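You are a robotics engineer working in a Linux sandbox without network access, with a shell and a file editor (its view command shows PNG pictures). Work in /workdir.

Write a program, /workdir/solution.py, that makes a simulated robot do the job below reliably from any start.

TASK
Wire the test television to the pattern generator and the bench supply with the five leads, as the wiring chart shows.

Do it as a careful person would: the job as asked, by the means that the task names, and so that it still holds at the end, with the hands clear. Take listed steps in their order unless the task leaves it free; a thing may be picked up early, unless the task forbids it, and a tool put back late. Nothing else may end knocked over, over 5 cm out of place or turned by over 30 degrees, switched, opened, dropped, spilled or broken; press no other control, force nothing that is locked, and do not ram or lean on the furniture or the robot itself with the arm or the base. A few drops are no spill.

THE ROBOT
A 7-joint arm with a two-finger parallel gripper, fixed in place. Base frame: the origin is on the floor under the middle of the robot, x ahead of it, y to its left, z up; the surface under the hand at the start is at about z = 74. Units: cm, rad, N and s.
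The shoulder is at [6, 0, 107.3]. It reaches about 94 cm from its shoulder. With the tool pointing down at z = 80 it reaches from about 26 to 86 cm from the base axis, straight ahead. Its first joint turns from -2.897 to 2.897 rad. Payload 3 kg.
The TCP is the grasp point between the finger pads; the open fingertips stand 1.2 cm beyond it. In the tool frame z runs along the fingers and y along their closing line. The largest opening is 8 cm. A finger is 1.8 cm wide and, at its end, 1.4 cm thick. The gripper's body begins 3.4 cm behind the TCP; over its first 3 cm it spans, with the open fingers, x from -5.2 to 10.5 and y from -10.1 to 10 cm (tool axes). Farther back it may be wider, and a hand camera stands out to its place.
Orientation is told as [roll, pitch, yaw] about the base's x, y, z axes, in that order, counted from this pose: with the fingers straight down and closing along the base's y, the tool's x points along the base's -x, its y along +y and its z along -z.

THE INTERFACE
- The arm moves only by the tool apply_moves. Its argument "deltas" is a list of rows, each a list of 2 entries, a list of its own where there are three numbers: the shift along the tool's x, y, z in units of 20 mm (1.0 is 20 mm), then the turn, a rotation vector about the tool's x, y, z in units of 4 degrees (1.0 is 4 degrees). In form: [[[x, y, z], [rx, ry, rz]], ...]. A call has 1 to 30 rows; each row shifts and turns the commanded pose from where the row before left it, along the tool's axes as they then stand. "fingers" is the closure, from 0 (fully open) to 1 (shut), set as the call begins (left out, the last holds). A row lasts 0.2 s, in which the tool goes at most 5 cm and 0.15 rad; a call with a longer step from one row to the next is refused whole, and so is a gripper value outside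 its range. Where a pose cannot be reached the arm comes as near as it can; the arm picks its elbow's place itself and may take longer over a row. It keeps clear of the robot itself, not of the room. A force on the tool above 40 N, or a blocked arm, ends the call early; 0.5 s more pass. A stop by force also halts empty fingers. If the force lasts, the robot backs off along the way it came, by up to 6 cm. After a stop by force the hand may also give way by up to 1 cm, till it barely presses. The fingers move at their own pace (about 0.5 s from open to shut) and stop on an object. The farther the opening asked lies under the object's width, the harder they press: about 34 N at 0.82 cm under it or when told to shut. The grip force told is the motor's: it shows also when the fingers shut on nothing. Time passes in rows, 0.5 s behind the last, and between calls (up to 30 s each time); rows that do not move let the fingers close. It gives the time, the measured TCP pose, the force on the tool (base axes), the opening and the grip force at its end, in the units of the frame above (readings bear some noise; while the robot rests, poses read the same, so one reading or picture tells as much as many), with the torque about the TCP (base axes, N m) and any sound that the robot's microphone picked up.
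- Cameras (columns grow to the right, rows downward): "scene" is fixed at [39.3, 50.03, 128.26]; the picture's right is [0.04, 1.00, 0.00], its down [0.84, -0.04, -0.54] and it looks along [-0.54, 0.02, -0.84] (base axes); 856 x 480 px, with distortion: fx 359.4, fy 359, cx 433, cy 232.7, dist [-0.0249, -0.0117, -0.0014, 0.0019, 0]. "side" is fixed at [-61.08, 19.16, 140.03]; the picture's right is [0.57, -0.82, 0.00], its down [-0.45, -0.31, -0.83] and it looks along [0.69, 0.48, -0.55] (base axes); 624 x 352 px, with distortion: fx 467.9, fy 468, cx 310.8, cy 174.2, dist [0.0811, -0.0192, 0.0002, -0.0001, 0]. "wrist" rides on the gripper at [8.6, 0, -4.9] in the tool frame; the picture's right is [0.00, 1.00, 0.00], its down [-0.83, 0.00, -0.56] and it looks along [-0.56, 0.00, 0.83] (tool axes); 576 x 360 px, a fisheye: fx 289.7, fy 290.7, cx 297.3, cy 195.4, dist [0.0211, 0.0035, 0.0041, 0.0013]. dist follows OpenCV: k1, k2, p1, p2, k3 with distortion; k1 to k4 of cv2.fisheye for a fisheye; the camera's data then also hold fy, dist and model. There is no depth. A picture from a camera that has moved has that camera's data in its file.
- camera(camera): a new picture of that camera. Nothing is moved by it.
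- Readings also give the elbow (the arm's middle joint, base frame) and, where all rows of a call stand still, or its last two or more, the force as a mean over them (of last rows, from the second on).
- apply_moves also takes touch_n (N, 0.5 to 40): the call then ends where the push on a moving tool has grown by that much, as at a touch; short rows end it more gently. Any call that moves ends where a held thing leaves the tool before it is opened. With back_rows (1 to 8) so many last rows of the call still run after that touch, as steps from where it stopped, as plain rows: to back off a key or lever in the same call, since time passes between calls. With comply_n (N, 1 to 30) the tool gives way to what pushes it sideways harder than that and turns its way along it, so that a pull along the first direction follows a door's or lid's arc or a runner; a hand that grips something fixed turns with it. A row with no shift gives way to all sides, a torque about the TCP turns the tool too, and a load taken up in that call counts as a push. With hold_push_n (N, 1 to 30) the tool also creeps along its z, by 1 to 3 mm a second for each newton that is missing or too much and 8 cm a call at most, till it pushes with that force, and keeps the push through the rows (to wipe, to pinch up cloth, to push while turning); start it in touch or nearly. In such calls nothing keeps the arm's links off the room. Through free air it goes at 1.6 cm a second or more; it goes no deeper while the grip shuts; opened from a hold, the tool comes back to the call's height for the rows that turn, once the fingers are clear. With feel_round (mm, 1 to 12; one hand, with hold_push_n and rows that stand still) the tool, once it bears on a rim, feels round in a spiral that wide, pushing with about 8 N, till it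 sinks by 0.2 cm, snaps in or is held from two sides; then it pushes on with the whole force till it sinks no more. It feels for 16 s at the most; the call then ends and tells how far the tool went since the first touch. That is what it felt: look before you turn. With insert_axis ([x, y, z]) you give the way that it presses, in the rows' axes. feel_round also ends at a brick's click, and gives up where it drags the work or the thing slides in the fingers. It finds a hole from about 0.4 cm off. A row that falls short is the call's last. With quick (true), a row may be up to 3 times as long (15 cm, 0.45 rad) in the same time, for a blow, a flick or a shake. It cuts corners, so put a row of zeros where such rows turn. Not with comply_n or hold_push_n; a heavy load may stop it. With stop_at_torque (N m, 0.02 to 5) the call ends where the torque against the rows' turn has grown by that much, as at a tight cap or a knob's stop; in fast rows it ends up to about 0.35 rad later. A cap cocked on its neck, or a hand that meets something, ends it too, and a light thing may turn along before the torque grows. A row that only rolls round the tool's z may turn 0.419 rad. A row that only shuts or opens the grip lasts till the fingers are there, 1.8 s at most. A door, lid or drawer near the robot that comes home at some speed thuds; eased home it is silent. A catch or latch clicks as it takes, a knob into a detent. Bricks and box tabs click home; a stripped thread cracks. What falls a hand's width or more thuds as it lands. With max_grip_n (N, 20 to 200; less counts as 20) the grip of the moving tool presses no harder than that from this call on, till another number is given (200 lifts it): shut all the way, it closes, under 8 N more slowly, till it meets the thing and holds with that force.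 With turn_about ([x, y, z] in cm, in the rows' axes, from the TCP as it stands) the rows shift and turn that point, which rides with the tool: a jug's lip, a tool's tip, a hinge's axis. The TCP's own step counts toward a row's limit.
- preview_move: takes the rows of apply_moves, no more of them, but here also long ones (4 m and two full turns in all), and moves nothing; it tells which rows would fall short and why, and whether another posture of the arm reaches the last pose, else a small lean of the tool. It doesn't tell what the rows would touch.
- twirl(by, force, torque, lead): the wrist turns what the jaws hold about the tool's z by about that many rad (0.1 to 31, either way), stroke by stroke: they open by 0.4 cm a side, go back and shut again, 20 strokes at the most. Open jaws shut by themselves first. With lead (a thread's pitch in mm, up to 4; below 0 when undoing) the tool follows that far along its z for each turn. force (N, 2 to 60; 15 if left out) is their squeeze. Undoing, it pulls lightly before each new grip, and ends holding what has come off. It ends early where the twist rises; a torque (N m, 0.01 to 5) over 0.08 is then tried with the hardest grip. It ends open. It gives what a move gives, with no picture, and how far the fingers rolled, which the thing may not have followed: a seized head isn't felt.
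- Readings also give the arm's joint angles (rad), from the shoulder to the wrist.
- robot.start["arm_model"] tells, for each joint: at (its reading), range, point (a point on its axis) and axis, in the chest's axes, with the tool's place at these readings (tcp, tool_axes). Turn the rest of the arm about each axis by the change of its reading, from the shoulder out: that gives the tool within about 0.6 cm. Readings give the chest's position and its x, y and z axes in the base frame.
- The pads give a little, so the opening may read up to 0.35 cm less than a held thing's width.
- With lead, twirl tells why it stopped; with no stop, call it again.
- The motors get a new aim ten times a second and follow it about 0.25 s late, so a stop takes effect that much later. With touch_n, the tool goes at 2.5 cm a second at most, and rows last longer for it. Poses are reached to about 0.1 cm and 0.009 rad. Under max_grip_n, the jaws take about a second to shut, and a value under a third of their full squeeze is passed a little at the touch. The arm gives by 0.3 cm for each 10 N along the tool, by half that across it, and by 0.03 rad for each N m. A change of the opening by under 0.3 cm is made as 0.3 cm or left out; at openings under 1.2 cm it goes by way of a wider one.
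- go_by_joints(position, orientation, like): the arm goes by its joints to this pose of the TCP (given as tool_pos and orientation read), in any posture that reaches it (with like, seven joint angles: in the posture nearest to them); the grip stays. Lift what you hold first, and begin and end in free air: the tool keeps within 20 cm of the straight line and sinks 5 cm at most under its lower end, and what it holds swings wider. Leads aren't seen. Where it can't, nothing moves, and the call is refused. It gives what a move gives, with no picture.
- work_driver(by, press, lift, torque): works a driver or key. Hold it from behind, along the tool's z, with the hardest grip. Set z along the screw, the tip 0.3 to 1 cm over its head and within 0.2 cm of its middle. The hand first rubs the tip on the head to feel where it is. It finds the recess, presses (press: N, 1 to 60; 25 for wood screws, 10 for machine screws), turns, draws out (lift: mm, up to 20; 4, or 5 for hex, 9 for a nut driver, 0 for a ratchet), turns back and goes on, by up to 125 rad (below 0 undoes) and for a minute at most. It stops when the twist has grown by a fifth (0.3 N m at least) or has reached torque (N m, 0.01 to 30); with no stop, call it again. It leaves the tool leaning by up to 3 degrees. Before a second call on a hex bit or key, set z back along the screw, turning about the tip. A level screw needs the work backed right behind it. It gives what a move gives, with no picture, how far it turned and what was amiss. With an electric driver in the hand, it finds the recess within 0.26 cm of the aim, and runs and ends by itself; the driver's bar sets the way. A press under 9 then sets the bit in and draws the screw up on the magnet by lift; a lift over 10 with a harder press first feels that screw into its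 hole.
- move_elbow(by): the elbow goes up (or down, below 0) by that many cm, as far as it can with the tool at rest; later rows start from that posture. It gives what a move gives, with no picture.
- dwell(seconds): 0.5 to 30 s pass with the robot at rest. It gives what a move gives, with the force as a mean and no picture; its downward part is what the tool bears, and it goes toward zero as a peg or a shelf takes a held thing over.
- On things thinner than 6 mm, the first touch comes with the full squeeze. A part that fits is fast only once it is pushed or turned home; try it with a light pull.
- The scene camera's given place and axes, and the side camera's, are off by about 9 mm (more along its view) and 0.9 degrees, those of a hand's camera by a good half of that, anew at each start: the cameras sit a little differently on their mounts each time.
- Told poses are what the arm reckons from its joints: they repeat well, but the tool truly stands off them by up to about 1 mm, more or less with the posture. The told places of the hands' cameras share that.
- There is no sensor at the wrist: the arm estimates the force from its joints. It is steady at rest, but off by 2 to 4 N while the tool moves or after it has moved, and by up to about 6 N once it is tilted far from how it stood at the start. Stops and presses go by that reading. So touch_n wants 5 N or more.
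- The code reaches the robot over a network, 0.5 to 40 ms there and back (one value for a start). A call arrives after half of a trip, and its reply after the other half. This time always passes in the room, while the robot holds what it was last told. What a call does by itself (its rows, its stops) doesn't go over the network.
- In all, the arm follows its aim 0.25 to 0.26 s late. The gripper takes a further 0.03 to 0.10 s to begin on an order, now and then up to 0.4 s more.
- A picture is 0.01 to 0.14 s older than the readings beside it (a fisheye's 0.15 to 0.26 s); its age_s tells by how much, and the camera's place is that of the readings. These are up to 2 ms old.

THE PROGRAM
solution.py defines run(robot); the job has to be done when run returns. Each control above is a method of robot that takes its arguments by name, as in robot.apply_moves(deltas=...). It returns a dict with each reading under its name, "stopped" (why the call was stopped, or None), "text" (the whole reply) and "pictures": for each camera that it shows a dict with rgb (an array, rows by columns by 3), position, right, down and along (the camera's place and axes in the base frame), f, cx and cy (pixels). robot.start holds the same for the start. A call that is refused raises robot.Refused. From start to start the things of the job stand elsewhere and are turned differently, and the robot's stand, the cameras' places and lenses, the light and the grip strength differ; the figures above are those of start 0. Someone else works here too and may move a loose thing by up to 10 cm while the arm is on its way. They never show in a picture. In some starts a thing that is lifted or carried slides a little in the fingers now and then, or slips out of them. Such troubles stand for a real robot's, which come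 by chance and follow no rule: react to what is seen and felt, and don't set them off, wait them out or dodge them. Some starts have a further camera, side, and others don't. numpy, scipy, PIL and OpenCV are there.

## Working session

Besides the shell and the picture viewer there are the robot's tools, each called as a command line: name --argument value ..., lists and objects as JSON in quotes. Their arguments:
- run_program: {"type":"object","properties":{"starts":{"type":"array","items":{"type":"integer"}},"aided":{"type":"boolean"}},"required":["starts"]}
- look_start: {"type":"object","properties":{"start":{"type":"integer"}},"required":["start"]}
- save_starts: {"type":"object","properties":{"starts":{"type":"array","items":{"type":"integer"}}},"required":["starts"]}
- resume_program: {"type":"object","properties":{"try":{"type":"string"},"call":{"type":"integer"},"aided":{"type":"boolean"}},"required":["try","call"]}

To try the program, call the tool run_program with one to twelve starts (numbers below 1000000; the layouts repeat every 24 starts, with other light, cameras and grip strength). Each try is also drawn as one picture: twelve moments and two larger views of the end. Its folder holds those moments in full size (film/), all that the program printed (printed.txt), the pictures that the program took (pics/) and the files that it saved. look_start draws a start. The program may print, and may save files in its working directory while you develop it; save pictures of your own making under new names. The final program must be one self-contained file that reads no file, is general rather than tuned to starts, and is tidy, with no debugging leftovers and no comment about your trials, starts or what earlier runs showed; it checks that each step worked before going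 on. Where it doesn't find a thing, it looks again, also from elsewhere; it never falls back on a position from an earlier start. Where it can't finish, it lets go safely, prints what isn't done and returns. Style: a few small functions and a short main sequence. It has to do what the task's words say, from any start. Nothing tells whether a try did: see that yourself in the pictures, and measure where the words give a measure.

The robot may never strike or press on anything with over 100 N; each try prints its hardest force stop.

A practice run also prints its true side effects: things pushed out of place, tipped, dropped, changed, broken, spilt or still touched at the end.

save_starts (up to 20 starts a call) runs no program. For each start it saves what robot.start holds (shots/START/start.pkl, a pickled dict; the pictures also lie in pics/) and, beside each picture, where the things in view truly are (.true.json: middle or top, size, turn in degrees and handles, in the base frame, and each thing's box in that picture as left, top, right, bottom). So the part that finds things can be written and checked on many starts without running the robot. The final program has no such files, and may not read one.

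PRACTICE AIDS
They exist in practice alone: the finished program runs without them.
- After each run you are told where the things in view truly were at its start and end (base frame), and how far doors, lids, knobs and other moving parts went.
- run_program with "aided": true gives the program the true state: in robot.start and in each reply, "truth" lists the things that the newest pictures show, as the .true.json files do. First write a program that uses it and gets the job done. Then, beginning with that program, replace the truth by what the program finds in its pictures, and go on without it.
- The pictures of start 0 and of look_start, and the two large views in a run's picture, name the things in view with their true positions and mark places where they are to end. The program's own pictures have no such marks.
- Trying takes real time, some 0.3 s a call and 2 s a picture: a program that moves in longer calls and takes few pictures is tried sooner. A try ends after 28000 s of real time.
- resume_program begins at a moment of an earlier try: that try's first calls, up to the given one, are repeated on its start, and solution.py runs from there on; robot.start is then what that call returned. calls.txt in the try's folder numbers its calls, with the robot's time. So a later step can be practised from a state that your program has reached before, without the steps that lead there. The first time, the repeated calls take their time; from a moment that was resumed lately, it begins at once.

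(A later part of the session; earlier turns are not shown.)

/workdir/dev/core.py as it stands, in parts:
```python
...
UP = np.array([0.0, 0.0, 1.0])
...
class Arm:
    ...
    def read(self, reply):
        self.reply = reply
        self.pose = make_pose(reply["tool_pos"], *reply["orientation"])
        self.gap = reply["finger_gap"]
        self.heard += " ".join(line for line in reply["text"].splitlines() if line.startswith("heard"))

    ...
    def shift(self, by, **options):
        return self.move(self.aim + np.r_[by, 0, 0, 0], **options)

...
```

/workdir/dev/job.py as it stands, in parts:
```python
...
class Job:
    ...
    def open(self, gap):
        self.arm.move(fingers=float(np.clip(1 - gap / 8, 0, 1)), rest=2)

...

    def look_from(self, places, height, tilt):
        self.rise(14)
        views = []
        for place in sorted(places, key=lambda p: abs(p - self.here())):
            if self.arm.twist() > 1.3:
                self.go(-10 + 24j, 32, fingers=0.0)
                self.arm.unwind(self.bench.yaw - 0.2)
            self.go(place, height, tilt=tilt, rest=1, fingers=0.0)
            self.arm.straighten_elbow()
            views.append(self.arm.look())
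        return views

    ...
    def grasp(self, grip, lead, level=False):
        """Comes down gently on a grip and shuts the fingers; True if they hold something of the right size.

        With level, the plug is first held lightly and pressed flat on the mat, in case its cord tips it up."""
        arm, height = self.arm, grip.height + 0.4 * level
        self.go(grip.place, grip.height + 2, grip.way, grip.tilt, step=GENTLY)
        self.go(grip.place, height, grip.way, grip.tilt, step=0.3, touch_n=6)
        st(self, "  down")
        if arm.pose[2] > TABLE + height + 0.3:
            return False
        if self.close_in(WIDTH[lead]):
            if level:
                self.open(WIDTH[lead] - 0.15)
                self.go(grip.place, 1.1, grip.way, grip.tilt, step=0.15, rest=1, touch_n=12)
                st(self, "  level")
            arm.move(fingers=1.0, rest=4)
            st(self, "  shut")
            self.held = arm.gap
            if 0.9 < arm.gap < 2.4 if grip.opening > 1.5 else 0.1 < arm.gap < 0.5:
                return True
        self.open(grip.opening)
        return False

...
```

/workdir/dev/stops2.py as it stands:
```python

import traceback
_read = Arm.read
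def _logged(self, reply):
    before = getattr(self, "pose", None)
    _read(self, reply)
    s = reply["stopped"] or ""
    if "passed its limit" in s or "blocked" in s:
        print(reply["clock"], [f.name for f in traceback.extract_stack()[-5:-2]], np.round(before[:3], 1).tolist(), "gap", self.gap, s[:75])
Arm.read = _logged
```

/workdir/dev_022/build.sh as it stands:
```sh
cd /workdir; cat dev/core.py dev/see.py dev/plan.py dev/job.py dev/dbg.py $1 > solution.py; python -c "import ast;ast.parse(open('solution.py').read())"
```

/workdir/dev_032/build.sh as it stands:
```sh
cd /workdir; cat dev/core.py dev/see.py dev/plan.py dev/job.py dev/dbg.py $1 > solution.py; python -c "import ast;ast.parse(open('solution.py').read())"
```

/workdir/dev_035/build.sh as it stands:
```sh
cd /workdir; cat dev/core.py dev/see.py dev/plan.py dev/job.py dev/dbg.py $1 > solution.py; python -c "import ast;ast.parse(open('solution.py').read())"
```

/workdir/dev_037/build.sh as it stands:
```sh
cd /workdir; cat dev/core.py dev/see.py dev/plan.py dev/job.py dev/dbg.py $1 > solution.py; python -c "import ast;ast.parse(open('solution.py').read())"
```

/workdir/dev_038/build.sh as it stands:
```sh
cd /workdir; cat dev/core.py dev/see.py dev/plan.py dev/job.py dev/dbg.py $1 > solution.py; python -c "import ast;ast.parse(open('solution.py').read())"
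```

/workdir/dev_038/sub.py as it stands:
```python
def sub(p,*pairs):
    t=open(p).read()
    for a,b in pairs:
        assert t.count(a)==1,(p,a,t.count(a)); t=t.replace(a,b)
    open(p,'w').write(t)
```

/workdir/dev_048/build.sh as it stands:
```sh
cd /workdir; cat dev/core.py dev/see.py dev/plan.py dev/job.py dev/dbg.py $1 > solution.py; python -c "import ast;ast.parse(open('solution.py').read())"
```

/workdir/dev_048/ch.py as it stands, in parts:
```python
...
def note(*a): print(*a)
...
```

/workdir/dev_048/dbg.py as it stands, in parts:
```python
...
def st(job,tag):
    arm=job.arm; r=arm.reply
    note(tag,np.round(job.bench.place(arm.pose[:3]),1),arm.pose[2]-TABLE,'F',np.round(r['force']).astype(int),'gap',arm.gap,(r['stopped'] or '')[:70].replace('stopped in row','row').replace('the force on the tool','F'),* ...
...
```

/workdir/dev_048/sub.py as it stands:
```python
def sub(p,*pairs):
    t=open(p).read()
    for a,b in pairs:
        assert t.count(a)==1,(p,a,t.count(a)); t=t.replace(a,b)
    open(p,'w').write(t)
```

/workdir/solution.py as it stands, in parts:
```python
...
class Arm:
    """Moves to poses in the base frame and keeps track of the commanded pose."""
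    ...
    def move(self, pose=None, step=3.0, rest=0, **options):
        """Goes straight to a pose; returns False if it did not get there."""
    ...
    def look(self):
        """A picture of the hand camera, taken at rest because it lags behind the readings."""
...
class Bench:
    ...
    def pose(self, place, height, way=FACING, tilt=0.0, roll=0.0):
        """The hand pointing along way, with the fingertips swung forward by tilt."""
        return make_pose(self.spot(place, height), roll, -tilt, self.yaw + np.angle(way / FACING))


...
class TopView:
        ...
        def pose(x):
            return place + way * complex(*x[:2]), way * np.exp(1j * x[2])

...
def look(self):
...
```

View /workdir/v/m.png

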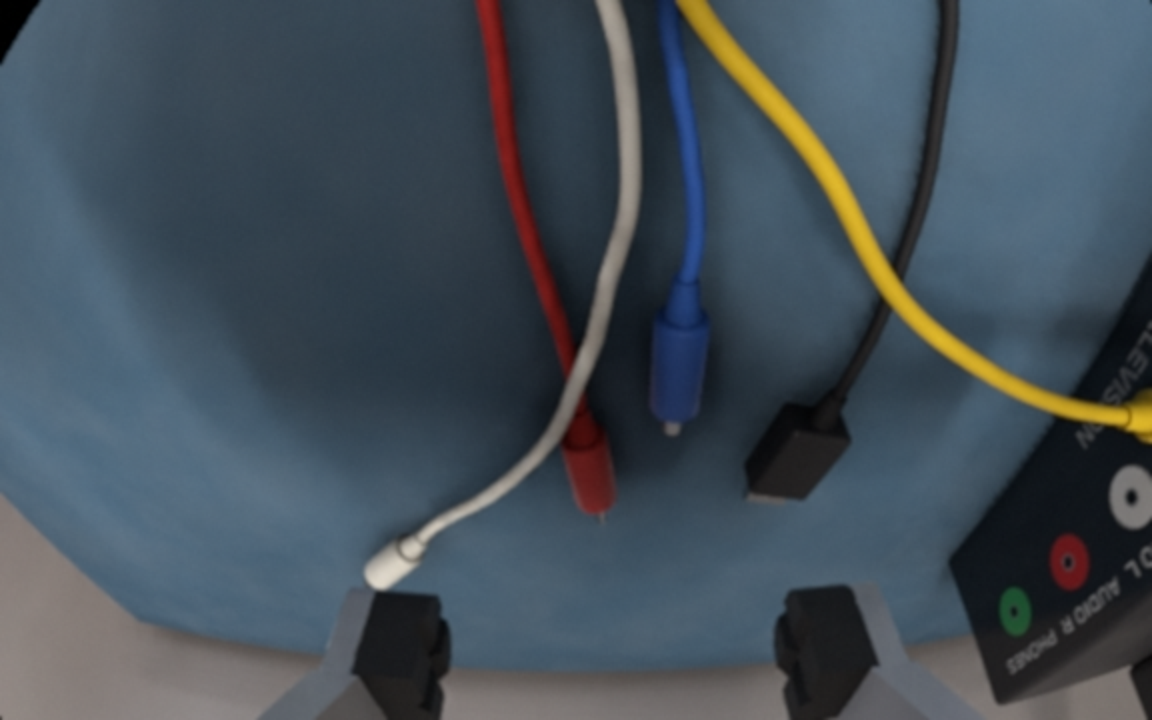

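```bash
cd /workdir && cp solution.py v/dev_057.py && cat > dev/e15.py <<'E'

def main(robot):
    arm=Arm(robot); print('start',arm.pose,arm.gap,arm.reply['finger_force'],arm.reply['force'])
    def show(tag): print(tag,arm.reply['clock'],arm.pose[:3],arm.gap,arm.reply['finger_force'],arm.reply['force'],arm.reply['stopped'])
    arm.move(fingers=1.0, rest=4); show('full')
    arm.look()
E
sh dev/build.sh dev/e15.py; grep -B3 -A3 "2.4 2.25 1.9" runs/057_*/notes.txt | cut -c1-200
```

```text
runs/057_start245/notes.txt-  down (-30.8+16.2j) 1.84 F [1 0 3] gap 3.73 row 7: F changed by as much as was aske
runs/057_start245/notes.txt-  step 3.2 3.25 0.1 [0.2, 0.5, 3.3] 
runs/057_start245/notes.txt-  step 2.8 2.85 0.6 [1.2, 0.3, 1.7] 
runs/057_start245/notes.txt:  step 2.4 2.25 1.9 [0.3, 1.3, 2.7] 
runs/057_start245/notes.txt-  shut (-30.8+16.3j) 1.87 F [1 1 3] gap 2.02 
runs/057_start245/notes.txt-  carried (-19.8+9.4j) 8.47 F [0 1 1] gap 2.0 
runs/057_start245/notes.txt-  pre (-19.7+3.8j) 5.69 F [ 1 -1  2] gap 2.0 
```

resume_program --try "057_start268" --call 258

```text
start 268: the program ran to its end; ended at 452 s after 2 calls; force stops 1, the hardest at 40 N; side effects: hk blue plug b is still touched; picture: runs/058_start268/film.png
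truly, at the start (base frame, cm): blue power lead middle [11.2, 60.4, 74.3]; blue power plug middle [-14.3, 60.4, 74.7], turned 90.0 degrees; blue power plug middle [36.7, 60.8, 74.7], turned -90.0 degrees; black digital lead middle [6.7, 65.5, 74.3]; black digital plug middle [-18.1, 66.6, 74.6], turned 98.0 degrees; black digital plug middle [30.3, 69.2, 74.6], turned -61.0 degrees; yellow video lead middle [4.0, 51.0, 74.3]; yellow video plug middle [-20.9, 55.7, 74.6], turned 88.0 degrees; yellow video plug middle [29.3, 46.6, 74.6], turned -101.0 degrees; white audio lead middle [18.7, 60.2, 74.6]; white audio plug middle [-5.0, 63.9, 74.7], turned -126.0 degrees; white audio plug middle [43.3, 64.8, 74.6], turned 97.0 degrees; red audio lead middle [5.9, 54.4, 74.4]; red audio plug middle [-19.4, 51.1, 74.6], turned 94.0 degrees; red audio plug middle [31.2, 56.7, 74.6], turned -84.0 degrees; white spacer middle [-28.1, 54.7, 74.6], turned 180.0 degrees
truly, at the end (base frame, cm): blue power lead middle [4.4, 60.5, 75.4]; blue power plug middle [-14.3, 71.7, 78.4], turned 1.0 degrees; blue power plug middle [29.4, 59.0, 74.6], turned -87.0 degrees; black digital lead middle [8.8, 62.1, 75.0]; black digital plug middle [-6.9, 71.6, 78.5], turned 0.0 degrees; black digital plug middle [32.9, 62.8, 74.6], turned -104.0 degrees; yellow video lead middle [13.4, 59.9, 76.1]; yellow video plug middle [0.5, 71.9, 78.5], turned 0.0 degrees; yellow video plug middle [27.5, 71.9, 78.5], turned 0.0 degrees; white audio lead middle [18.1, 58.0, 75.4]; white audio plug middle [4.2, 71.9, 78.5], turned -180.0 degrees; white audio plug middle [40.4, 50.9, 74.7], turned 52.0 degrees; red audio lead middle [12.3, 57.8, 75.7]; red audio plug middle [7.9, 71.9, 78.5], turned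 0.0 degrees; red audio plug middle [33.8, 57.6, 74.7], turned -88.0 degrees
start [28.87 57.4  76.54  0.01 -0.17  0.01] 0.62 0.3 [-0.5, 0.2, 5.4]
full 452.4 [28.86 57.36 76.52] 0.0 32.9 [0.4, -0.9, 5.9] None
```

```bash
cd /workdir && cat > dev/e15.py <<'E'

def main(robot):
    arm=Arm(robot); print('start',arm.pose,arm.gap,arm.reply['finger_force'],arm.reply['force'])
    def show(tag): print(tag,arm.reply['clock'],arm.pose[:3],arm.gap,arm.reply['finger_force'],arm.reply['force'],arm.reply['stopped'])
    arm.move(fingers=1.0, rest=6, max_grip_n=20); show('20')
    arm.move(fingers=1.0, rest=2, max_grip_n=200); show('full')
    arm.look()
E
sh dev/build.sh dev/e15.py
```

```text
(no output)
```

resume_program --try "057_start268" --call 257

```text
start 268: the program ran to its end; ended at 458 s after 3 calls; force stops 0; side effects: hk blue plug b is still touched; hk red lead is still touched; picture: runs/059_start268/film.png
truly, at the start (base frame, cm): blue power lead middle [11.2, 60.4, 74.3]; blue power plug middle [-14.3, 60.4, 74.7], turned 90.0 degrees; blue power plug middle [36.7, 60.8, 74.7], turned -90.0 degrees; black digital lead middle [6.7, 65.5, 74.3]; black digital plug middle [-18.1, 66.6, 74.6], turned 98.0 degrees; black digital plug middle [30.3, 69.2, 74.6], turned -61.0 degrees; yellow video lead middle [4.0, 51.0, 74.3]; yellow video plug middle [-20.9, 55.7, 74.6], turned 88.0 degrees; yellow video plug middle [29.3, 46.6, 74.6], turned -101.0 degrees; white audio lead middle [18.7, 60.2, 74.6]; white audio plug middle [-5.0, 63.9, 74.7], turned -126.0 degrees; white audio plug middle [43.3, 64.8, 74.6], turned 97.0 degrees; red audio lead middle [5.9, 54.4, 74.4]; red audio plug middle [-19.4, 51.1, 74.6], turned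 94.0 degrees; red audio plug middle [31.2, 56.7, 74.6], turned -84.0 degrees; white spacer middle [-28.1, 54.7, 74.6], turned 180.0 degrees
truly, at the end (base frame, cm): blue power lead middle [4.7, 60.2, 75.4]; blue power plug middle [-14.3, 71.7, 78.4], turned 1.0 degrees; blue power plug middle [29.7, 57.1, 74.7], turned -90.0 degrees; black digital lead middle [8.8, 62.1, 75.0]; black digital plug middle [-6.9, 71.6, 78.5], turned 0.0 degrees; black digital plug middle [32.9, 62.8, 74.6], turned -104.0 degrees; yellow video lead middle [13.4, 60.0, 76.1]; yellow video plug middle [0.5, 71.9, 78.5], turned 0.0 degrees; yellow video plug middle [27.5, 71.9, 78.5], turned 0.0 degrees; white audio lead middle [18.4, 57.9, 75.6]; white audio plug middle [4.2, 71.9, 78.5], turned -180.0 degrees; white audio plug middle [39.9, 49.2, 74.7], turned 46.0 degrees; red audio lead middle [12.3, 57.7, 75.7]; red audio plug middle [7.9, 71.9, 78.5], turned 0.0 degrees; red audio plug middle [33.9, 55.7, 74.7], turned -96.0 degrees
start [28.88 57.   75.77  0.   -0.17  0.01] 1.61 2.4 [1.2, 0.5, 0.2]
20 456.5 [28.87 57.03 75.74] 1.4 20.5 [0.8, 0.6, 1.1] None
full 457.7 [28.9  56.98 75.74] 1.15 43.8 [0.7, 0.8, -0.3] None
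```

```bash
cd /workdir; cat runs/055_start220/printed.txt | cut -c1-250; T=$(head -1 runs/055_start220/printed.txt | awk '{print $1}'); grep -B6 -A2 " $T s" runs/055_start220/calls.txt; ls runs | tail -20
```

```text
284.8 ['do_next_step:1117', 'plug_in:1052', 'take:960', 'grasp:939', 'move:151'] from [30.63, 62.67, 75.76, -0.0, -0.17, 0.18] to [31.04, 61.88, 76.9, -0.01, -0.16, 0.19] F [-1.2, 2.2, -0.5] gap 0.24 [1.78, 0.929, -0.614, 1.733, 0.588, 0.613, 0.716] 
152 271.4 s camera
153 276.4 s apply_moves
154 277.7 s apply_moves
155 277.7 s camera
156 279.4 s apply_moves
157 281.4 s apply_moves
158 284.8 s apply_moves
159 286.8 s apply_moves
160 288.1 s apply_moves
053_start172
054_start0
055_start192
055_start193
055_start194
055_start195
055_start196
055_start216
055_start220
055_start244
056_start172
056_start220
057_start172
057_start220
057_start240
057_start245
057_start251
057_start268
058_start268
059_start268
```

```bash
cd /workdir && cat > dev/e15.py <<'E'

def main(robot):
    arm=Arm(robot); print('start',arm.pose,arm.gap,arm.reply['finger_force'],arm.reply['force'])
    def show(tag): print(tag,arm.reply['clock'],arm.pose[:3],arm.gap,arm.reply['finger_force'],arm.reply['force'],arm.reply['stopped'])
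    arm.move(fingers=1.0, rest=4); show('full')
E
sh dev/build.sh dev/e15.py
```

```text
(no output)
```

resume_program --try "055_start220" --call 157

```text
start 220: the program ran to its end; ended at 288 s after 1 calls; force stops 0; side effects: none; picture: runs/060_start220/film.png
truly, at the start (base frame, cm): blue power lead middle [11.2, 60.4, 74.3]; blue power plug middle [-14.3, 60.4, 74.7], turned 90.0 degrees; blue power plug middle [36.7, 60.8, 74.7], turned -90.0 degrees; black digital lead middle [6.7, 65.5, 74.3]; black digital plug middle [-18.1, 66.6, 74.6], turned 98.0 degrees; black digital plug middle [30.3, 69.2, 74.6], turned -61.0 degrees; yellow video lead middle [4.0, 51.0, 74.3]; yellow video plug middle [-20.9, 55.7, 74.6], turned 88.0 degrees; yellow video plug middle [29.3, 46.6, 74.6], turned -101.0 degrees; white audio lead middle [18.7, 60.2, 74.6]; white audio plug middle [-5.0, 63.9, 74.7], turned -126.0 degrees; white audio plug middle [43.3, 64.8, 74.6], turned 97.0 degrees; red audio lead middle [5.9, 54.4, 74.4]; red audio plug middle [-19.4, 51.1, 74.6], turned 94.0 degrees; red audio plug middle [31.2, 56.7, 74.6], turned -84.0 degrees; white spacer middle [-28.1, 54.7, 74.6], turned 180.0 degrees
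truly, at the end (base frame, cm): blue power lead middle [11.2, 60.4, 74.3]; blue power plug middle [-14.3, 60.4, 74.7], turned 90.0 degrees; blue power plug middle [36.7, 60.8, 74.7], turned -90.0 degrees; black digital lead middle [5.8, 64.1, 74.3]; black digital plug middle [-19.1, 64.8, 74.6], turned 95.0 degrees; black digital plug middle [30.6, 63.6, 74.6], turned -77.0 degrees; yellow video lead middle [4.0, 51.0, 74.3]; yellow video plug middle [-21.0, 55.7, 74.6], turned 88.0 degrees; yellow video plug middle [29.3, 46.6, 74.6], turned -101.0 degrees; white audio lead middle [18.7, 59.7, 74.7]; white audio plug middle [-5.4, 63.4, 74.7], turned -122.0 degrees; white audio plug middle [43.5, 64.4, 74.7], turned 101.0 degrees; red audio lead middle [10.9, 58.7, 75.4]; red audio plug middle [7.9, 71.9, 78.5], turned 0.0 degrees; red audio plug middle [32.3, 56.1, 74.7], turned -88.0 degrees
start [29.79 61.31 76.62  0.04 -0.11  0.17] 4.15 0.0 [0.4, -0.8, 0.0]
full 288.4 [29.81 61.3  76.61] 0.0 33.4 [0.3, -1.1, 0.0] None
```

```bash
cd /workdir && cat > dev/e15.py <<'E'

def main(robot):
    arm=Arm(robot); print('start',arm.reply['clock'],arm.pose,arm.gap,arm.reply['finger_force'],arm.reply['force'])
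    def show(tag): print(tag,arm.reply['clock'],arm.pose[:3],arm.gap,arm.reply['finger_force'],arm.reply['force'],arm.reply['stopped'])
    arm.move(fingers=1.0, rest=1, max_grip_n=20); show('20')
    arm.move(rest=2, max_grip_n=200); show('full')
    arm.move(rest=2); show('rest')
    arm.move(fingers=1-2.2/8, rest=2); show('open')
    arm.move(fingers=1-1.6/8, rest=1); show('step')
    arm.move(fingers=1.0, rest=4); show('plain')
    arm.move(fingers=1-2.2/8, rest=2); show('open')
    arm.move(fingers=1-1.6/8, rest=1); show('step')
    arm.move(fingers=1.0, rest=1, max_grip_n=20); show('20')
    arm.move(rest=2, max_grip_n=200); show('full')
    arm.move(fingers=1-5/8, rest=2); show('open')
    arm.move(fingers=1.0, rest=1, max_grip_n=20); show('20')
    arm.move(rest=2, max_grip_n=200); show('full')
    arm.shift(5*UP); show('up')
E
sh dev/build.sh dev/e15.py
```

```text
(no output)
```

resume_program --try "057_start268" --call 257

```text
start 268: the program ran to its end; ended at 473 s after 14 calls; force stops 0; side effects: hk blue plug b is still touched; hk white lead is still touched; picture: runs/061_start268/film.png
truly, at the start (base frame, cm): blue power lead middle [11.2, 60.4, 74.3]; blue power plug middle [-14.3, 60.4, 74.7], turned 90.0 degrees; blue power plug middle [36.7, 60.8, 74.7], turned -90.0 degrees; black digital lead middle [6.7, 65.5, 74.3]; black digital plug middle [-18.1, 66.6, 74.6], turned 98.0 degrees; black digital plug middle [30.3, 69.2, 74.6], turned -61.0 degrees; yellow video lead middle [4.0, 51.0, 74.3]; yellow video plug middle [-20.9, 55.7, 74.6], turned 88.0 degrees; yellow video plug middle [29.3, 46.6, 74.6], turned -101.0 degrees; white audio lead middle [18.7, 60.2, 74.6]; white audio plug middle [-5.0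, 63.9, 74.7], turned -126.0 degrees; white audio plug middle [43.3, 64.8, 74.6], turned 97.0 degrees; red audio lead middle [5.9, 54.4, 74.4]; red audio plug middle [-19.4, 51.1, 74.6], turned 94.0 degrees; red audio plug middle [31.2, 56.7, 74.6], turned -84.0 degrees; white spacer middle [-28.1, 54.7, 74.6], turned 180.0 degrees
truly, at the end (base frame, cm): blue power lead middle [4.9, 60.4, 76.7]; blue power plug middle [-14.3, 71.7, 78.4], turned 1.0 degrees; blue power plug middle [29.4, 57.0, 79.6], turned -89.0 degrees; black digital lead middle [8.8, 62.1, 75.0]; black digital plug middle [-6.9, 71.6, 78.5], turned 0.0 degrees; black digital plug middle [32.9, 62.8, 74.6], turned -104.0 degrees; yellow video lead middle [13.5, 59.9, 76.7]; yellow video plug middle [0.5, 71.9, 78.5], turned 0.0 degrees; yellow video plug middle [27.5, 71.9, 78.5], turned 0.0 degrees; white audio lead middle [18.5, 58.0, 77.4]; white audio plug middle [4.2, 71.9, 78.5], turned 180.0 degrees; white audio plug middle [39.1, 50.5, 75.0], turned 38.0 degrees; red audio lead middle [12.5, 57.5, 75.7]; red audio plug middle [7.9, 71.9, 78.5], turned 0.0 degrees; red audio plug middle [34.2, 56.0, 74.7], turned -87.0 degrees
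start 449.8 [28.88 57.   75.77  0.   -0.17  0.01] 1.61 2.4 [1.2, 0.5, 0.2]
20 455.5 [28.87 57.03 75.74] 1.4 20.5 [0.8, 0.7, 1.1] None
full 456.7 [28.85 57.01 75.85] 1.1 43.5 [-0.6, 2.0, 2.7] None
rest 457.8 [28.88 56.99 75.85] 1.1 43.8 [-0.1, 1.9, 2.8] None
open 459.1 [28.91 57.02 75.72] 2.21 0.0 [0.9, -0.8, 0.1] None
step 460.1 [28.91 57.02 75.73] 1.61 0.0 [0.7, -0.9, 0.0] None
plain 461.8 [28.91 57.02 75.74] 1.15 44.3 [0.7, -1.1, 0.0] None
open 463.2 [28.91 57.02 75.74] 2.23 0.0 [0.9, -1.0, 0.1] None
step 464.3 [28.91 57.03 75.75] 1.63 0.1 [0.7, -1.1, 0.1] None
20 465.6 [28.91 57.02 75.76] 1.17 18.3 [0.7, -1.1, -0.1] None
full 466.8 [28.91 57.02 75.76] 1.15 43.3 [0.6, -1.2, 0.0] None
open 468.1 [28.91 57.03 75.76] 5.04 0.1 [0.7, -1.0, 0.1] None
20 471.1 [28.91 57.02 75.74] 1.17 17.7 [0.7, 0.8, 0.6] None
full 472.2 [28.91 57.02 75.74] 1.15 44.0 [0.7, 0.8, 0.6] None
up 473.1 [28.87 56.94 80.74] 1.15 43.8 [-0.4, -0.8, -0.6] None
```

```bash
cd /workdir && python - <<'E'
exec(open('dev/sub.py').read())
sub('dev/job.py',("""            arm.move(fingers=1.0, rest=4)
            st(self, "  shut")
""","""            arm.move(fingers=1.0, rest=2, max_grip_n=20)
            st(self, "  soft"); note("  soft force", arm.reply["finger_force"])
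            arm.move(rest=2, max_grip_n=200)
            st(self, "  shut"); note("  full force", arm.reply["finger_force"])
"""),
('''"""Comes down gently on a grip and shuts the fingers; True if they hold something of the right size.''',
 '''"""Comes down gently on a grip and shuts the fingers, softly at first; True if they hold something of the right size.'''))
E
sh dev/build.sh dev/stops2.py; sed -n '/def grasp/,/def take(/p' dev/job.py
```

```text
    def grasp(self, grip, lead, level=False):
        """Comes down gently on a grip and shuts the fingers, softly at first; True if they hold something of the right size.

        With level, the plug is first held lightly and pressed flat on the mat, in case its cord tips it up."""
        arm, height = self.arm, grip.height + 0.4 * level
        self.go(grip.place, grip.height + 2, grip.way, grip.tilt, step=GENTLY)
        self.go(grip.place, height, grip.way, grip.tilt, step=0.3, touch_n=6)
        st(self, "  down")
        if arm.pose[2] > TABLE + height + 0.3:
            return False
        if self.close_in(WIDTH[lead]):
            if level:
                self.open(WIDTH[lead] - 0.15)
                self.go(grip.place, 1.1, grip.way, grip.tilt, step=0.15, rest=1, touch_n=12)
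                st(self, "  level")
            arm.move(fingers=1.0, rest=2, max_grip_n=20)
            st(self, "  soft"); note("  soft force", arm.reply["finger_force"])
            arm.move(rest=2, max_grip_n=200)
            st(self, "  shut"); note("  full force", arm.reply["finger_force"])
            self.held = arm.gap
            if 0.9 < arm.gap < 2.4 if grip.opening > 1.5 else 0.1 < arm.gap < 0.5:
                return True
        self.open(grip.opening)
        return False

    def take(self, plug, grip, level=False):
```

```bash
cd /workdir && python - <<'E'
exec(open('dev/sub.py').read())
sub('dev/job.py',("""            arm.move(fingers=1.0, rest=2, max_grip_n=20)
            st(self, "  soft"); note("  soft force", arm.reply["finger_force"])
            arm.move(rest=2, max_grip_n=200)
            st(self, "  shut"); note("  full force", arm.reply["finger_force"])
            self.held = arm.gap
            if 0.9 < arm.gap < 2.4 if grip.opening > 1.5 else 0.1 < arm.gap < 0.5:
                return True
""","""            least, most = (0.9, 2.4) if grip.opening > 1.5 else (0.1, 0.5)
            if self.squeeze() and least < arm.gap < most:
                return True
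"""),
('''shuts the fingers, softly at first; True if''','''shuts the fingers; True if'''),
('''    def look_from(self''','''    def squeeze(self):
        """Shuts the fingers softly and then firmly; False if they pushed the hand off the mat."""
        arm = self.arm
        arm.move(fingers=1.0, rest=2, max_grip_n=20)
        st(self, "  soft"); note("  soft force", arm.reply["finger_force"])
        steady = not arm.reply["stopped"]
        arm.move(fingers=1.0 if steady else 0.7, rest=2, max_grip_n=200)
        st(self, "  shut"); note("  full force", arm.reply["finger_force"])
        self.held = arm.gap
        return steady

    def look_from(self'''))
E
sh dev/build.sh dev/stops2.py; sed -n '/def close_in/,/def look_from(/p;/def grasp/,/def take(/p' dev/job.py
```

```text
    def close_in(self, width):
        """Narrows the fingers in small steps, as at full pace they may wedge a plug against the mat; False if they jam."""
        arm = self.arm
        for gap in np.arange(width + 0.3, arm.gap - 0.3, 0.4)[::-1]:
            steady = arm.move(fingers=1 - gap / 8, rest=1)
            note("  step", gap, arm.gap, arm.reply["finger_force"], arm.reply["force"], arm.reply["stopped"] or "")
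            if not steady or arm.reply["force"][2] > 15 or arm.gap > gap + 0.3:
                note("  JAM")
                return False
        return True

    def squeeze(self):
        """Shuts the fingers softly and then firmly; False if they pushed the hand off the mat."""
        arm = self.arm
        arm.move(fingers=1.0, rest=2, max_grip_n=20)
        st(self, "  soft"); note("  soft force", arm.reply["finger_force"])
        steady = not arm.reply["stopped"]
        arm.move(fingers=1.0 if steady else 0.7, rest=2, max_grip_n=200)
        st(self, "  shut"); note("  full force", arm.reply["finger_force"])
        self.held = arm.gap
        return steady

    def look_from(self, places, height, tilt):
    def grasp(self, grip, lead, level=False):
        """Comes down gently on a grip and shuts the fingers; True if they hold something of the right size.

        With level, the plug is first held lightly and pressed flat on the mat, in case its cord tips it up."""
        arm, height = self.arm, grip.height + 0.4 * level
        self.go(grip.place, grip.height + 2, grip.way, grip.tilt, step=GENTLY)
        self.go(grip.place, height, grip.way, grip.tilt, step=0.3, touch_n=6)
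        st(self, "  down")
        if arm.pose[2] > TABLE + height + 0.3:
            return False
        if self.close_in(WIDTH[lead]):
            if level:
                self.open(WIDTH[lead] - 0.15)
                self.go(grip.place, 1.1, grip.way, grip.tilt, step=0.15, rest=1, touch_n=12)
                st(self, "  level")
            least, most = (0.9, 2.4) if grip.opening > 1.5 else (0.1, 0.5)
            if self.squeeze() and least < arm.gap < most:
                return True
        self.open(grip.opening)
        return False

    def take(self, plug, grip, level=False):
```

run_program --starts '[292,316,264,275,246,247,255,259]'

```text
start 292: the program ran to its end; ended at 643 s after 390 calls; force stops 0; side effects: none; picture: runs/062_start292/film.png
truly, at the start (base frame, cm): blue power lead middle [11.2, 60.4, 74.3]; blue power plug middle [-14.3, 60.4, 74.7], turned 90.0 degrees; blue power plug middle [36.7, 60.8, 74.7], turned -90.0 degrees; black digital lead middle [6.7, 65.5, 74.3]; black digital plug middle [-18.1, 66.6, 74.6], turned 98.0 degrees; black digital plug middle [30.3, 69.2, 74.6], turned -61.0 degrees; yellow video lead middle [4.0, 51.0, 74.3]; yellow video plug middle [-20.9, 55.7, 74.6], turned 88.0 degrees; yellow video plug middle [29.3, 46.6, 74.6], turned -101.0 degrees; white audio lead middle [18.7, 60.2, 74.6]; white audio plug middle [-5.0, 63.9, 74.7], turned -126.0 degrees; white audio plug middle [43.3, 64.8, 74.6], turned 97.0 degrees; red audio lead middle [5.9, 54.4, 74.4]; red audio plug middle [-19.4, 51.1, 74.6], turned 94.0 degrees; red audio plug middle [31.2, 56.7, 74.6], turned -84.0 degrees
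truly, at the end (base frame, cm): blue power lead middle [1.5, 61.0, 76.0]; blue power plug middle [-14.3, 71.7, 78.5], turned 1.0 degrees; blue power plug middle [16.4, 71.7, 78.5], turned 0.0 degrees; black digital lead middle [8.3, 60.8, 75.9]; black digital plug middle [-6.9, 71.6, 78.6], turned 0.0 degrees; black digital plug middle [23.8, 71.6, 78.5], turned 0.0 degrees; yellow video lead middle [13.5, 59.9, 76.3]; yellow video plug middle [0.5, 71.9, 78.5], turned 0.0 degrees; yellow video plug middle [27.5, 71.9, 78.5], turned 0.0 degrees; white audio lead middle [17.7, 59.8, 76.4]; white audio plug middle [4.2, 71.9, 78.5], turned -180.0 degrees; white audio plug middle [31.2, 71.9, 78.5], turned -180.0 degrees; red audio lead middle [19.4, 60.8, 76.1]; red audio plug middle [7.9, 71.9, 78.5], turned 0.0 degrees; red audio plug middle [34.9, 71.9, 78.5], turned 0.0 degrees
steps 17

start 316: the program ran to its end; ended at 582 s after 354 calls; force stops 0; side effects: none; picture: runs/062_start316/film.png
truly, at the start (base frame, cm): blue power lead middle [11.2, 60.4, 74.3]; blue power plug middle [-14.3, 60.5, 74.7], turned 90.0 degrees; blue power plug middle [36.7, 60.8, 74.7], turned -90.0 degrees; black digital lead middle [6.7, 65.5, 74.3]; black digital plug middle [-18.1, 66.6, 74.6], turned 98.0 degrees; black digital plug middle [30.3, 69.2, 74.6], turned -61.0 degrees; yellow video lead middle [4.1, 51.0, 74.3]; yellow video plug middle [-20.9, 55.7, 74.6], turned 88.0 degrees; yellow video plug middle [29.3, 46.6, 74.6], turned -101.0 degrees; white audio lead middle [18.7, 60.2, 74.6]; white audio plug middle [-4.9, 63.9, 74.7], turned -126.0 degrees; white audio plug middle [43.3, 64.8, 74.6], turned 97.0 degrees; red audio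 lead middle [5.9, 54.4, 74.4]; red audio plug middle [-19.4, 51.1, 74.6], turned 94.0 degrees; red audio plug middle [31.2, 56.6, 74.6], turned -84.0 degrees
truly, at the end (base frame, cm): blue power lead middle [1.6, 61.0, 75.9]; blue power plug middle [-14.3, 71.7, 78.5], turned 0.0 degrees; blue power plug middle [16.4, 71.7, 78.5], turned 0.0 degrees; black digital lead middle [8.6, 60.9, 75.9]; black digital plug middle [-6.9, 71.7, 78.5], turned 0.0 degrees; black digital plug middle [23.8, 71.6, 78.5], turned 0.0 degrees; yellow video lead middle [13.6, 59.9, 76.3]; yellow video plug middle [0.5, 71.9, 78.5], turned 0.0 degrees; yellow video plug middle [27.5, 71.9, 78.5], turned 0.0 degrees; white audio lead middle [18.1, 59.9, 76.5]; white audio plug middle [4.2, 71.9, 78.5], turned 180.0 degrees; white audio plug middle [31.2, 71.9, 78.5], turned -180.0 degrees; red audio lead middle [19.8, 60.5, 76.0]; red audio plug middle [7.9, 71.9, 78.5], turned 0.0 degrees; red audio plug middle [34.9, 71.9, 78.5], turned 0.0 degrees
steps 14

start 264: the program ran to its end; ended at 741 s after 404 calls; force stops 0; side effects: none; picture: runs/062_start264/film.png
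truly, at the start (base frame, cm): blue power lead middle [5.8, 61.7, 74.3]; blue power plug middle [-19.6, 63.2, 74.6], turned 87.0 degrees; blue power plug middle [31.3, 60.5, 74.6], turned -93.0 degrees; black digital lead middle [6.8, 68.3, 74.3]; black digital plug middle [-18.6, 67.3, 74.6], turned 92.0 degrees; black digital plug middle [32.2, 69.3, 74.6], turned -88.0 degrees; yellow video lead middle [12.3, 51.9, 74.3]; yellow video plug middle [-13.3, 51.8, 74.6], turned 89.0 degrees; yellow video plug middle [38.0, 51.9, 74.6], turned -90.0 degrees; white audio lead middle [17.3, 65.4, 74.3]; white audio plug middle [-8.3, 66.0, 74.6], turned 89.0 degrees; white audio plug middle [43.0, 65.0, 74.6], turned -91.0 degrees; red audio lead middle [12.7, 51.4, 74.4]; red audio plug middle [-12.4, 56.8, 74.6], turned 83.0 degrees; red audio plug middle [37.7, 45.4, 74.6], turned -103.0 degrees
truly, at the end (base frame, cm): blue power lead middle [1.9, 61.2, 76.1]; blue power plug middle [-14.2, 71.6, 78.5], turned 3.0 degrees; blue power plug middle [16.4, 71.7, 78.5], turned 0.0 degrees; black digital lead middle [9.5, 61.2, 76.3]; black digital plug middle [-6.9, 71.6, 78.5], turned 0.0 degrees; black digital plug middle [23.8, 71.6, 78.5], turned 1.0 degrees; yellow video lead middle [12.6, 60.2, 75.9]; yellow video plug middle [0.5, 71.9, 78.5], turned 0.0 degrees; yellow video plug middle [27.5, 71.9, 78.5], turned 0.0 degrees; white audio lead middle [18.9, 60.9, 75.9]; white audio plug middle [4.2, 71.9, 78.5], turned 0.0 degrees; white audio plug middle [31.2, 71.9, 78.5], turned 0.0 degrees; red audio lead middle [21.1, 60.2, 75.9]; red audio plug middle [7.9, 71.9, 78.5], turned 0.0 degrees; red audio plug middle [34.9, 71.9, 78.5], turned 0.0 degrees
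steps 17

start 275: the program ran to its end; ended at 814 s after 467 calls; force stops 0; side effects: none; picture: runs/062_start275/film.png
truly, at the start (base frame, cm): blue power lead middle [44.7, 45.0, 74.3]; blue power plug middle [27.0, 63.4, 74.6], turned 44.0 degrees; blue power plug middle [62.5, 26.9, 74.6], turned -136.0 degrees; black digital lead middle [52.2, 52.0, 74.3]; black digital plug middle [34.3, 70.1, 74.6], turned 45.0 degrees; black digital plug middle [70.1, 34.0, 74.6], turned -135.0 degrees; yellow video lead middle [35.5, 40.2, 74.3]; yellow video plug middle [19.7, 59.2, 74.6], turned 27.0 degrees; yellow video plug middle [54.0, 23.3, 74.6], turned -144.0 degrees; white audio lead middle [64.1, 44.0, 74.3]; white audio plug middle [45.1, 61.3, 74.6], turned 48.0 degrees; white audio plug middle [82.8, 26.4, 74.6], turned -135.0 degrees; red audio lead middle [40.7, 33.2, 74.4]; red audio plug middle [28.1, 55.4, 74.6], turned 27.0 degrees; red audio plug middle [57.1, 13.7, 74.6], turned -144.0 degrees
truly, at the end (base frame, cm): blue power lead middle [43.9, 49.4, 76.1]; blue power plug middle [40.5, 67.9, 78.5], turned -45.0 degrees; blue power plug middle [62.3, 46.2, 78.5], turned -45.0 degrees; black digital lead middle [49.0, 44.3, 76.0]; black digital plug middle [45.8, 62.6, 78.5], turned -46.0 degrees; black digital plug middle [67.5, 40.9, 78.6], turned -45.0 degrees; yellow video lead middle [52.7, 39.2, 76.1]; yellow video plug middle [51.2, 57.5, 78.5], turned -45.0 degrees; yellow video plug middle [70.3, 38.5, 78.5], turned -45.0 degrees; white audio lead middle [54.1, 38.2, 76.1]; white audio plug middle [53.8, 54.9, 78.5], turned 135.0 degrees; white audio plug middle [72.9, 35.8, 78.5], turned 135.0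 degrees; red audio lead middle [57.3, 34.7, 76.2]; red audio plug middle [56.4, 52.3, 78.5], turned -45.0 degrees; red audio plug middle [75.5, 33.2, 78.5], turned -45.0 degrees
steps 22

start 246: the program ran to its end; ended at 698 s after 405 calls; force stops 0; side effects: none; picture: runs/062_start246/film.png
truly, at the start (base frame, cm): blue power lead middle [52.3, 36.5, 74.3]; blue power plug middle [34.7, 54.9, 74.6], turned 44.0 degrees; blue power plug middle [70.1, 18.3, 74.6], turned -136.0 degrees; black digital lead middle [60.3, 40.7, 74.3]; black digital plug middle [41.1, 57.2, 74.6], turned 46.0 degrees; black digital plug middle [79.0, 23.5, 74.6], turned -137.0 degrees; yellow video lead middle [41.4, 32.3, 74.3]; yellow video plug middle [23.0, 50.2, 74.6], turned 46.0 degrees; yellow video plug middle [59.9, 14.4, 74.6], turned -134.0 degrees; white audio lead middle [64.5, 34.0, 74.3]; white audio plug middle [49.3, 53.6, 74.7], turned 19.0 degrees; white audio plug middle [82.4, 15.8, 74.6], turned -140.0 degrees; red audio lead middle [53.0, 26.8, 74.3]; red audio plug middle [32.6, 42.4, 74.6], turned 53.0 degrees; red audio plug middle [73.6, 11.4, 74.6], turned -127.0 degrees
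truly, at the end (base frame, cm): blue power lead middle [51.4, 41.8, 76.0]; blue power plug middle [47.6, 60.8, 78.5], turned -45.0 degrees; blue power plug middle [69.3, 39.1, 78.5], turned -45.0 degrees; black digital lead middle [56.6, 36.6, 76.1]; black digital plug middle [52.8, 55.5, 78.5], turned -45.0 degrees; black digital plug middle [74.5, 33.8, 78.5], turned -45.0 degrees; yellow video lead middle [59.8, 32.1, 76.0]; yellow video plug middle [58.3, 50.5, 78.5], turned -45.0 degrees; yellow video plug middle [77.4, 31.4, 78.5], turned -45.0 degrees; white audio lead middle [61.3, 31.6, 76.0]; white audio plug middle [60.9, 47.9, 78.5], turned -45.0 degrees; white audio plug middle [80.0, 28.8, 78.5], turned -45.0 degrees; red audio lead middle [64.2, 27.9, 76.2]; red audio plug middle [63.5, 45.2, 78.5], turned -45.0 degrees; red audio plug middle [82.6, 26.2, 78.5], turned -45.0 degrees
steps 16

start 247: the program ran to its end; ended at 80 s after 67 calls; force stops 0; side effects: none; picture: runs/062_start247/film.png
truly, at the start (base frame, cm): blue power lead middle [57.4, -7.6, 74.3]; blue power plug middle [57.1, 17.9, 74.6], turned 1.0 degrees; blue power plug middle [57.8, -33.0, 74.6], turned -179.0 degrees; black digital lead middle [68.8, -17.7, 74.3]; black digital plug middle [69.9, 7.7, 74.6], turned -3.0 degrees; black digital plug middle [67.7, -43.2, 74.6], turned 177.0 degrees; yellow video lead middle [50.0, -13.7, 74.3]; yellow video plug middle [51.8, 11.9, 74.6], turned -4.0 degrees; yellow video plug middle [48.2, -39.3, 74.6], turned 176.0 degrees; white audio lead middle [64.2, -18.2, 74.3]; white audio plug middle [64.3, 7.5, 74.6], turned 0.0 degrees; white audio plug middle [64.3, -43.9, 74.6], turned 180.0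 degrees; red audio lead middle [56.3, -19.9, 74.5]; red audio plug middle [44.1, 1.3, 74.7], turned 57.0 degrees; red audio plug middle [59.9, -44.9, 74.6], turned -176.0 degrees; white spacer middle [54.7, 23.1, 74.6], turned 90.0 degrees
truly, at the end (base frame, cm): blue power lead middle [57.4, -7.6, 74.3]; blue power plug middle [57.1, 17.9, 74.6], turned 1.0 degrees; blue power plug middle [57.8, -33.0, 74.6], turned -179.0 degrees; black digital lead middle [68.8, -17.7, 74.3]; black digital plug middle [69.9, 7.7, 74.6], turned -3.0 degrees; black digital plug middle [67.7, -43.2, 74.6], turned 177.0 degrees; yellow video lead middle [50.0, -13.7, 74.3]; yellow video plug middle [51.8, 11.9, 74.6], turned -4.0 degrees; yellow video plug middle [48.2, -39.3, 74.6], turned 176.0 degrees; white audio lead middle [64.2, -18.2, 74.3]; white audio plug middle [64.3, 7.5, 74.6], turned 0.0 degrees; white audio plug middle [64.3, -43.9, 74.6], turned 180.0 degrees; red audio lead middle [56.3, -19.9, 74.5]; red audio plug middle [44.1, 1.3, 74.7], turned 57.0 degrees; red audio plug middle [59.9, -44.9, 74.6], turned -176.0 degrees
Not done: the sockets were not found, so no lead is plugged in.

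start 255: the program ran to its end; ended at 684 s after 424 calls; force stops 0; side effects: none; picture: runs/062_start255/film.png
truly, at the start (base frame, cm): blue power lead middle [58.4, -11.7, 74.3]; blue power plug middle [58.1, 13.8, 74.6], turned 1.0 degrees; blue power plug middle [59.0, -37.1, 74.6], turned -179.0 degrees; black digital lead middle [67.7, -17.6, 74.3]; black digital plug middle [68.1, 7.9, 74.6], turned -1.0 degrees; black digital plug middle [67.3, -43.0, 74.6], turned 179.0 degrees; yellow video lead middle [48.0, -12.1, 74.3]; yellow video plug middle [45.4, 13.5, 74.6], turned 6.0 degrees; yellow video plug middle [50.5, -37.6, 74.6], turned -174.0 degrees; white audio lead middle [63.4, -17.0, 74.3]; white audio plug middle [63.3, 8.7, 74.6], turned 0.0 degrees; white audio plug middle [63.7, -42.7, 74.6], turned -180.0 degrees; red audio lead middle [55.1, -20.0, 74.3]; red audio plug middle [56.6, 5.6, 74.6], turned -3.0 degrees; red audio plug middle [53.8, -45.7, 74.6], turned 177.0 degrees
truly, at the end (base frame, cm): blue power lead middle [62.3, -9.3, 76.4]; blue power plug middle [71.7, 9.3, 78.5], turned -88.0 degrees; blue power plug middle [71.7, -21.4, 78.5], turned -89.0 degrees; black digital lead middle [61.4, -13.8, 75.8]; black digital plug middle [71.6, 1.9, 78.6], turned -90.0 degrees; black digital plug middle [71.6, -28.8, 78.5], turned -90.0 degrees; yellow video lead middle [60.7, -18.1, 76.1]; yellow video plug middle [71.9, -5.5, 78.5], turned -90.0 degrees; yellow video plug middle [71.9, -32.5, 78.5], turned -90.0 degrees; white audio lead middle [61.3, -23.3, 76.1]; white audio plug middle [71.9, -9.2, 78.5], turned -90.0 degrees; white audio plug middle [71.9, -36.2, 78.5], turned -90.0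 degrees; red audio lead middle [61.5, -22.9, 76.4]; red audio plug middle [71.9, -12.9, 78.5], turned -90.0 degrees; red audio plug middle [71.9, -39.9, 78.5], turned -91.0 degrees
steps 18

start 259: the program ran to its end; ended at 731 s after 422 calls; force stops 1, the hardest at 40 N; side effects: none; picture: runs/062_start259/film.png
truly, at the start (base frame, cm): blue power lead middle [52.2, 40.3, 74.3]; blue power plug middle [33.5, 57.7, 74.6], turned 47.0 degrees; blue power plug middle [71.0, 23.2, 74.6], turned -133.0 degrees; black digital lead middle [58.3, 44.4, 74.3]; black digital plug middle [41.2, 63.2, 74.6], turned 42.0 degrees; black digital plug middle [75.4, 25.5, 74.6], turned -138.0 degrees; yellow video lead middle [45.7, 29.1, 74.3]; yellow video plug middle [25.5, 45.0, 74.6], turned 52.0 degrees; yellow video plug middle [65.9, 13.2, 74.6], turned -128.0 degrees; white audio lead middle [65.7, 32.7, 74.3]; white audio plug middle [48.6, 51.9, 74.6], turned 42.0 degrees; white audio plug middle [83.0, 13.7, 74.6], turned -138.0 degrees; red audio lead middle [52.7, 33.1, 74.3]; red audio plug middle [33.4, 50.1, 74.6], turned 49.0 degrees; red audio plug middle [72.2, 16.4, 74.6], turned -131.0 degrees; white spacer middle [25.9, 58.5, 74.6], turned 135.0 degrees
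truly, at the end (base frame, cm): blue power lead middle [54.4, 41.5, 76.1]; blue power plug middle [47.6, 60.8, 78.5], turned -45.0 degrees; blue power plug middle [69.4, 39.1, 78.5], turned -45.0 degrees; black digital lead middle [55.8, 39.5, 75.8]; black digital plug middle [52.8, 55.5, 78.6], turned -45.0 degrees; black digital plug middle [74.6, 33.8, 78.6], turned -44.0 degrees; yellow video lead middle [59.7, 32.3, 75.8]; yellow video plug middle [58.3, 50.5, 78.5], turned -45.0 degrees; yellow video plug middle [77.4, 31.4, 78.5], turned -45.0 degrees; white audio lead middle [62.8, 31.0, 75.7]; white audio plug middle [60.9, 47.9, 78.5], turned -45.0 degrees; white audio plug middle [80.0, 28.8, 78.5], turned -45.0 degrees; red audio lead middle [63.4, 31.5, 76.3]; red audio plug middle [63.5, 45.3, 78.5], turned -45.0 degrees; red audio plug middle [82.6, 26.2, 78.5], turned -45.0 degrees
314.1 ['do_next_step', 'rake', 'shift'] [70.0, 28.0, 75.5] gap 0.0 stopped in row 1: the force on the tool passed its limit at 40 N (the readi
steps 19
```

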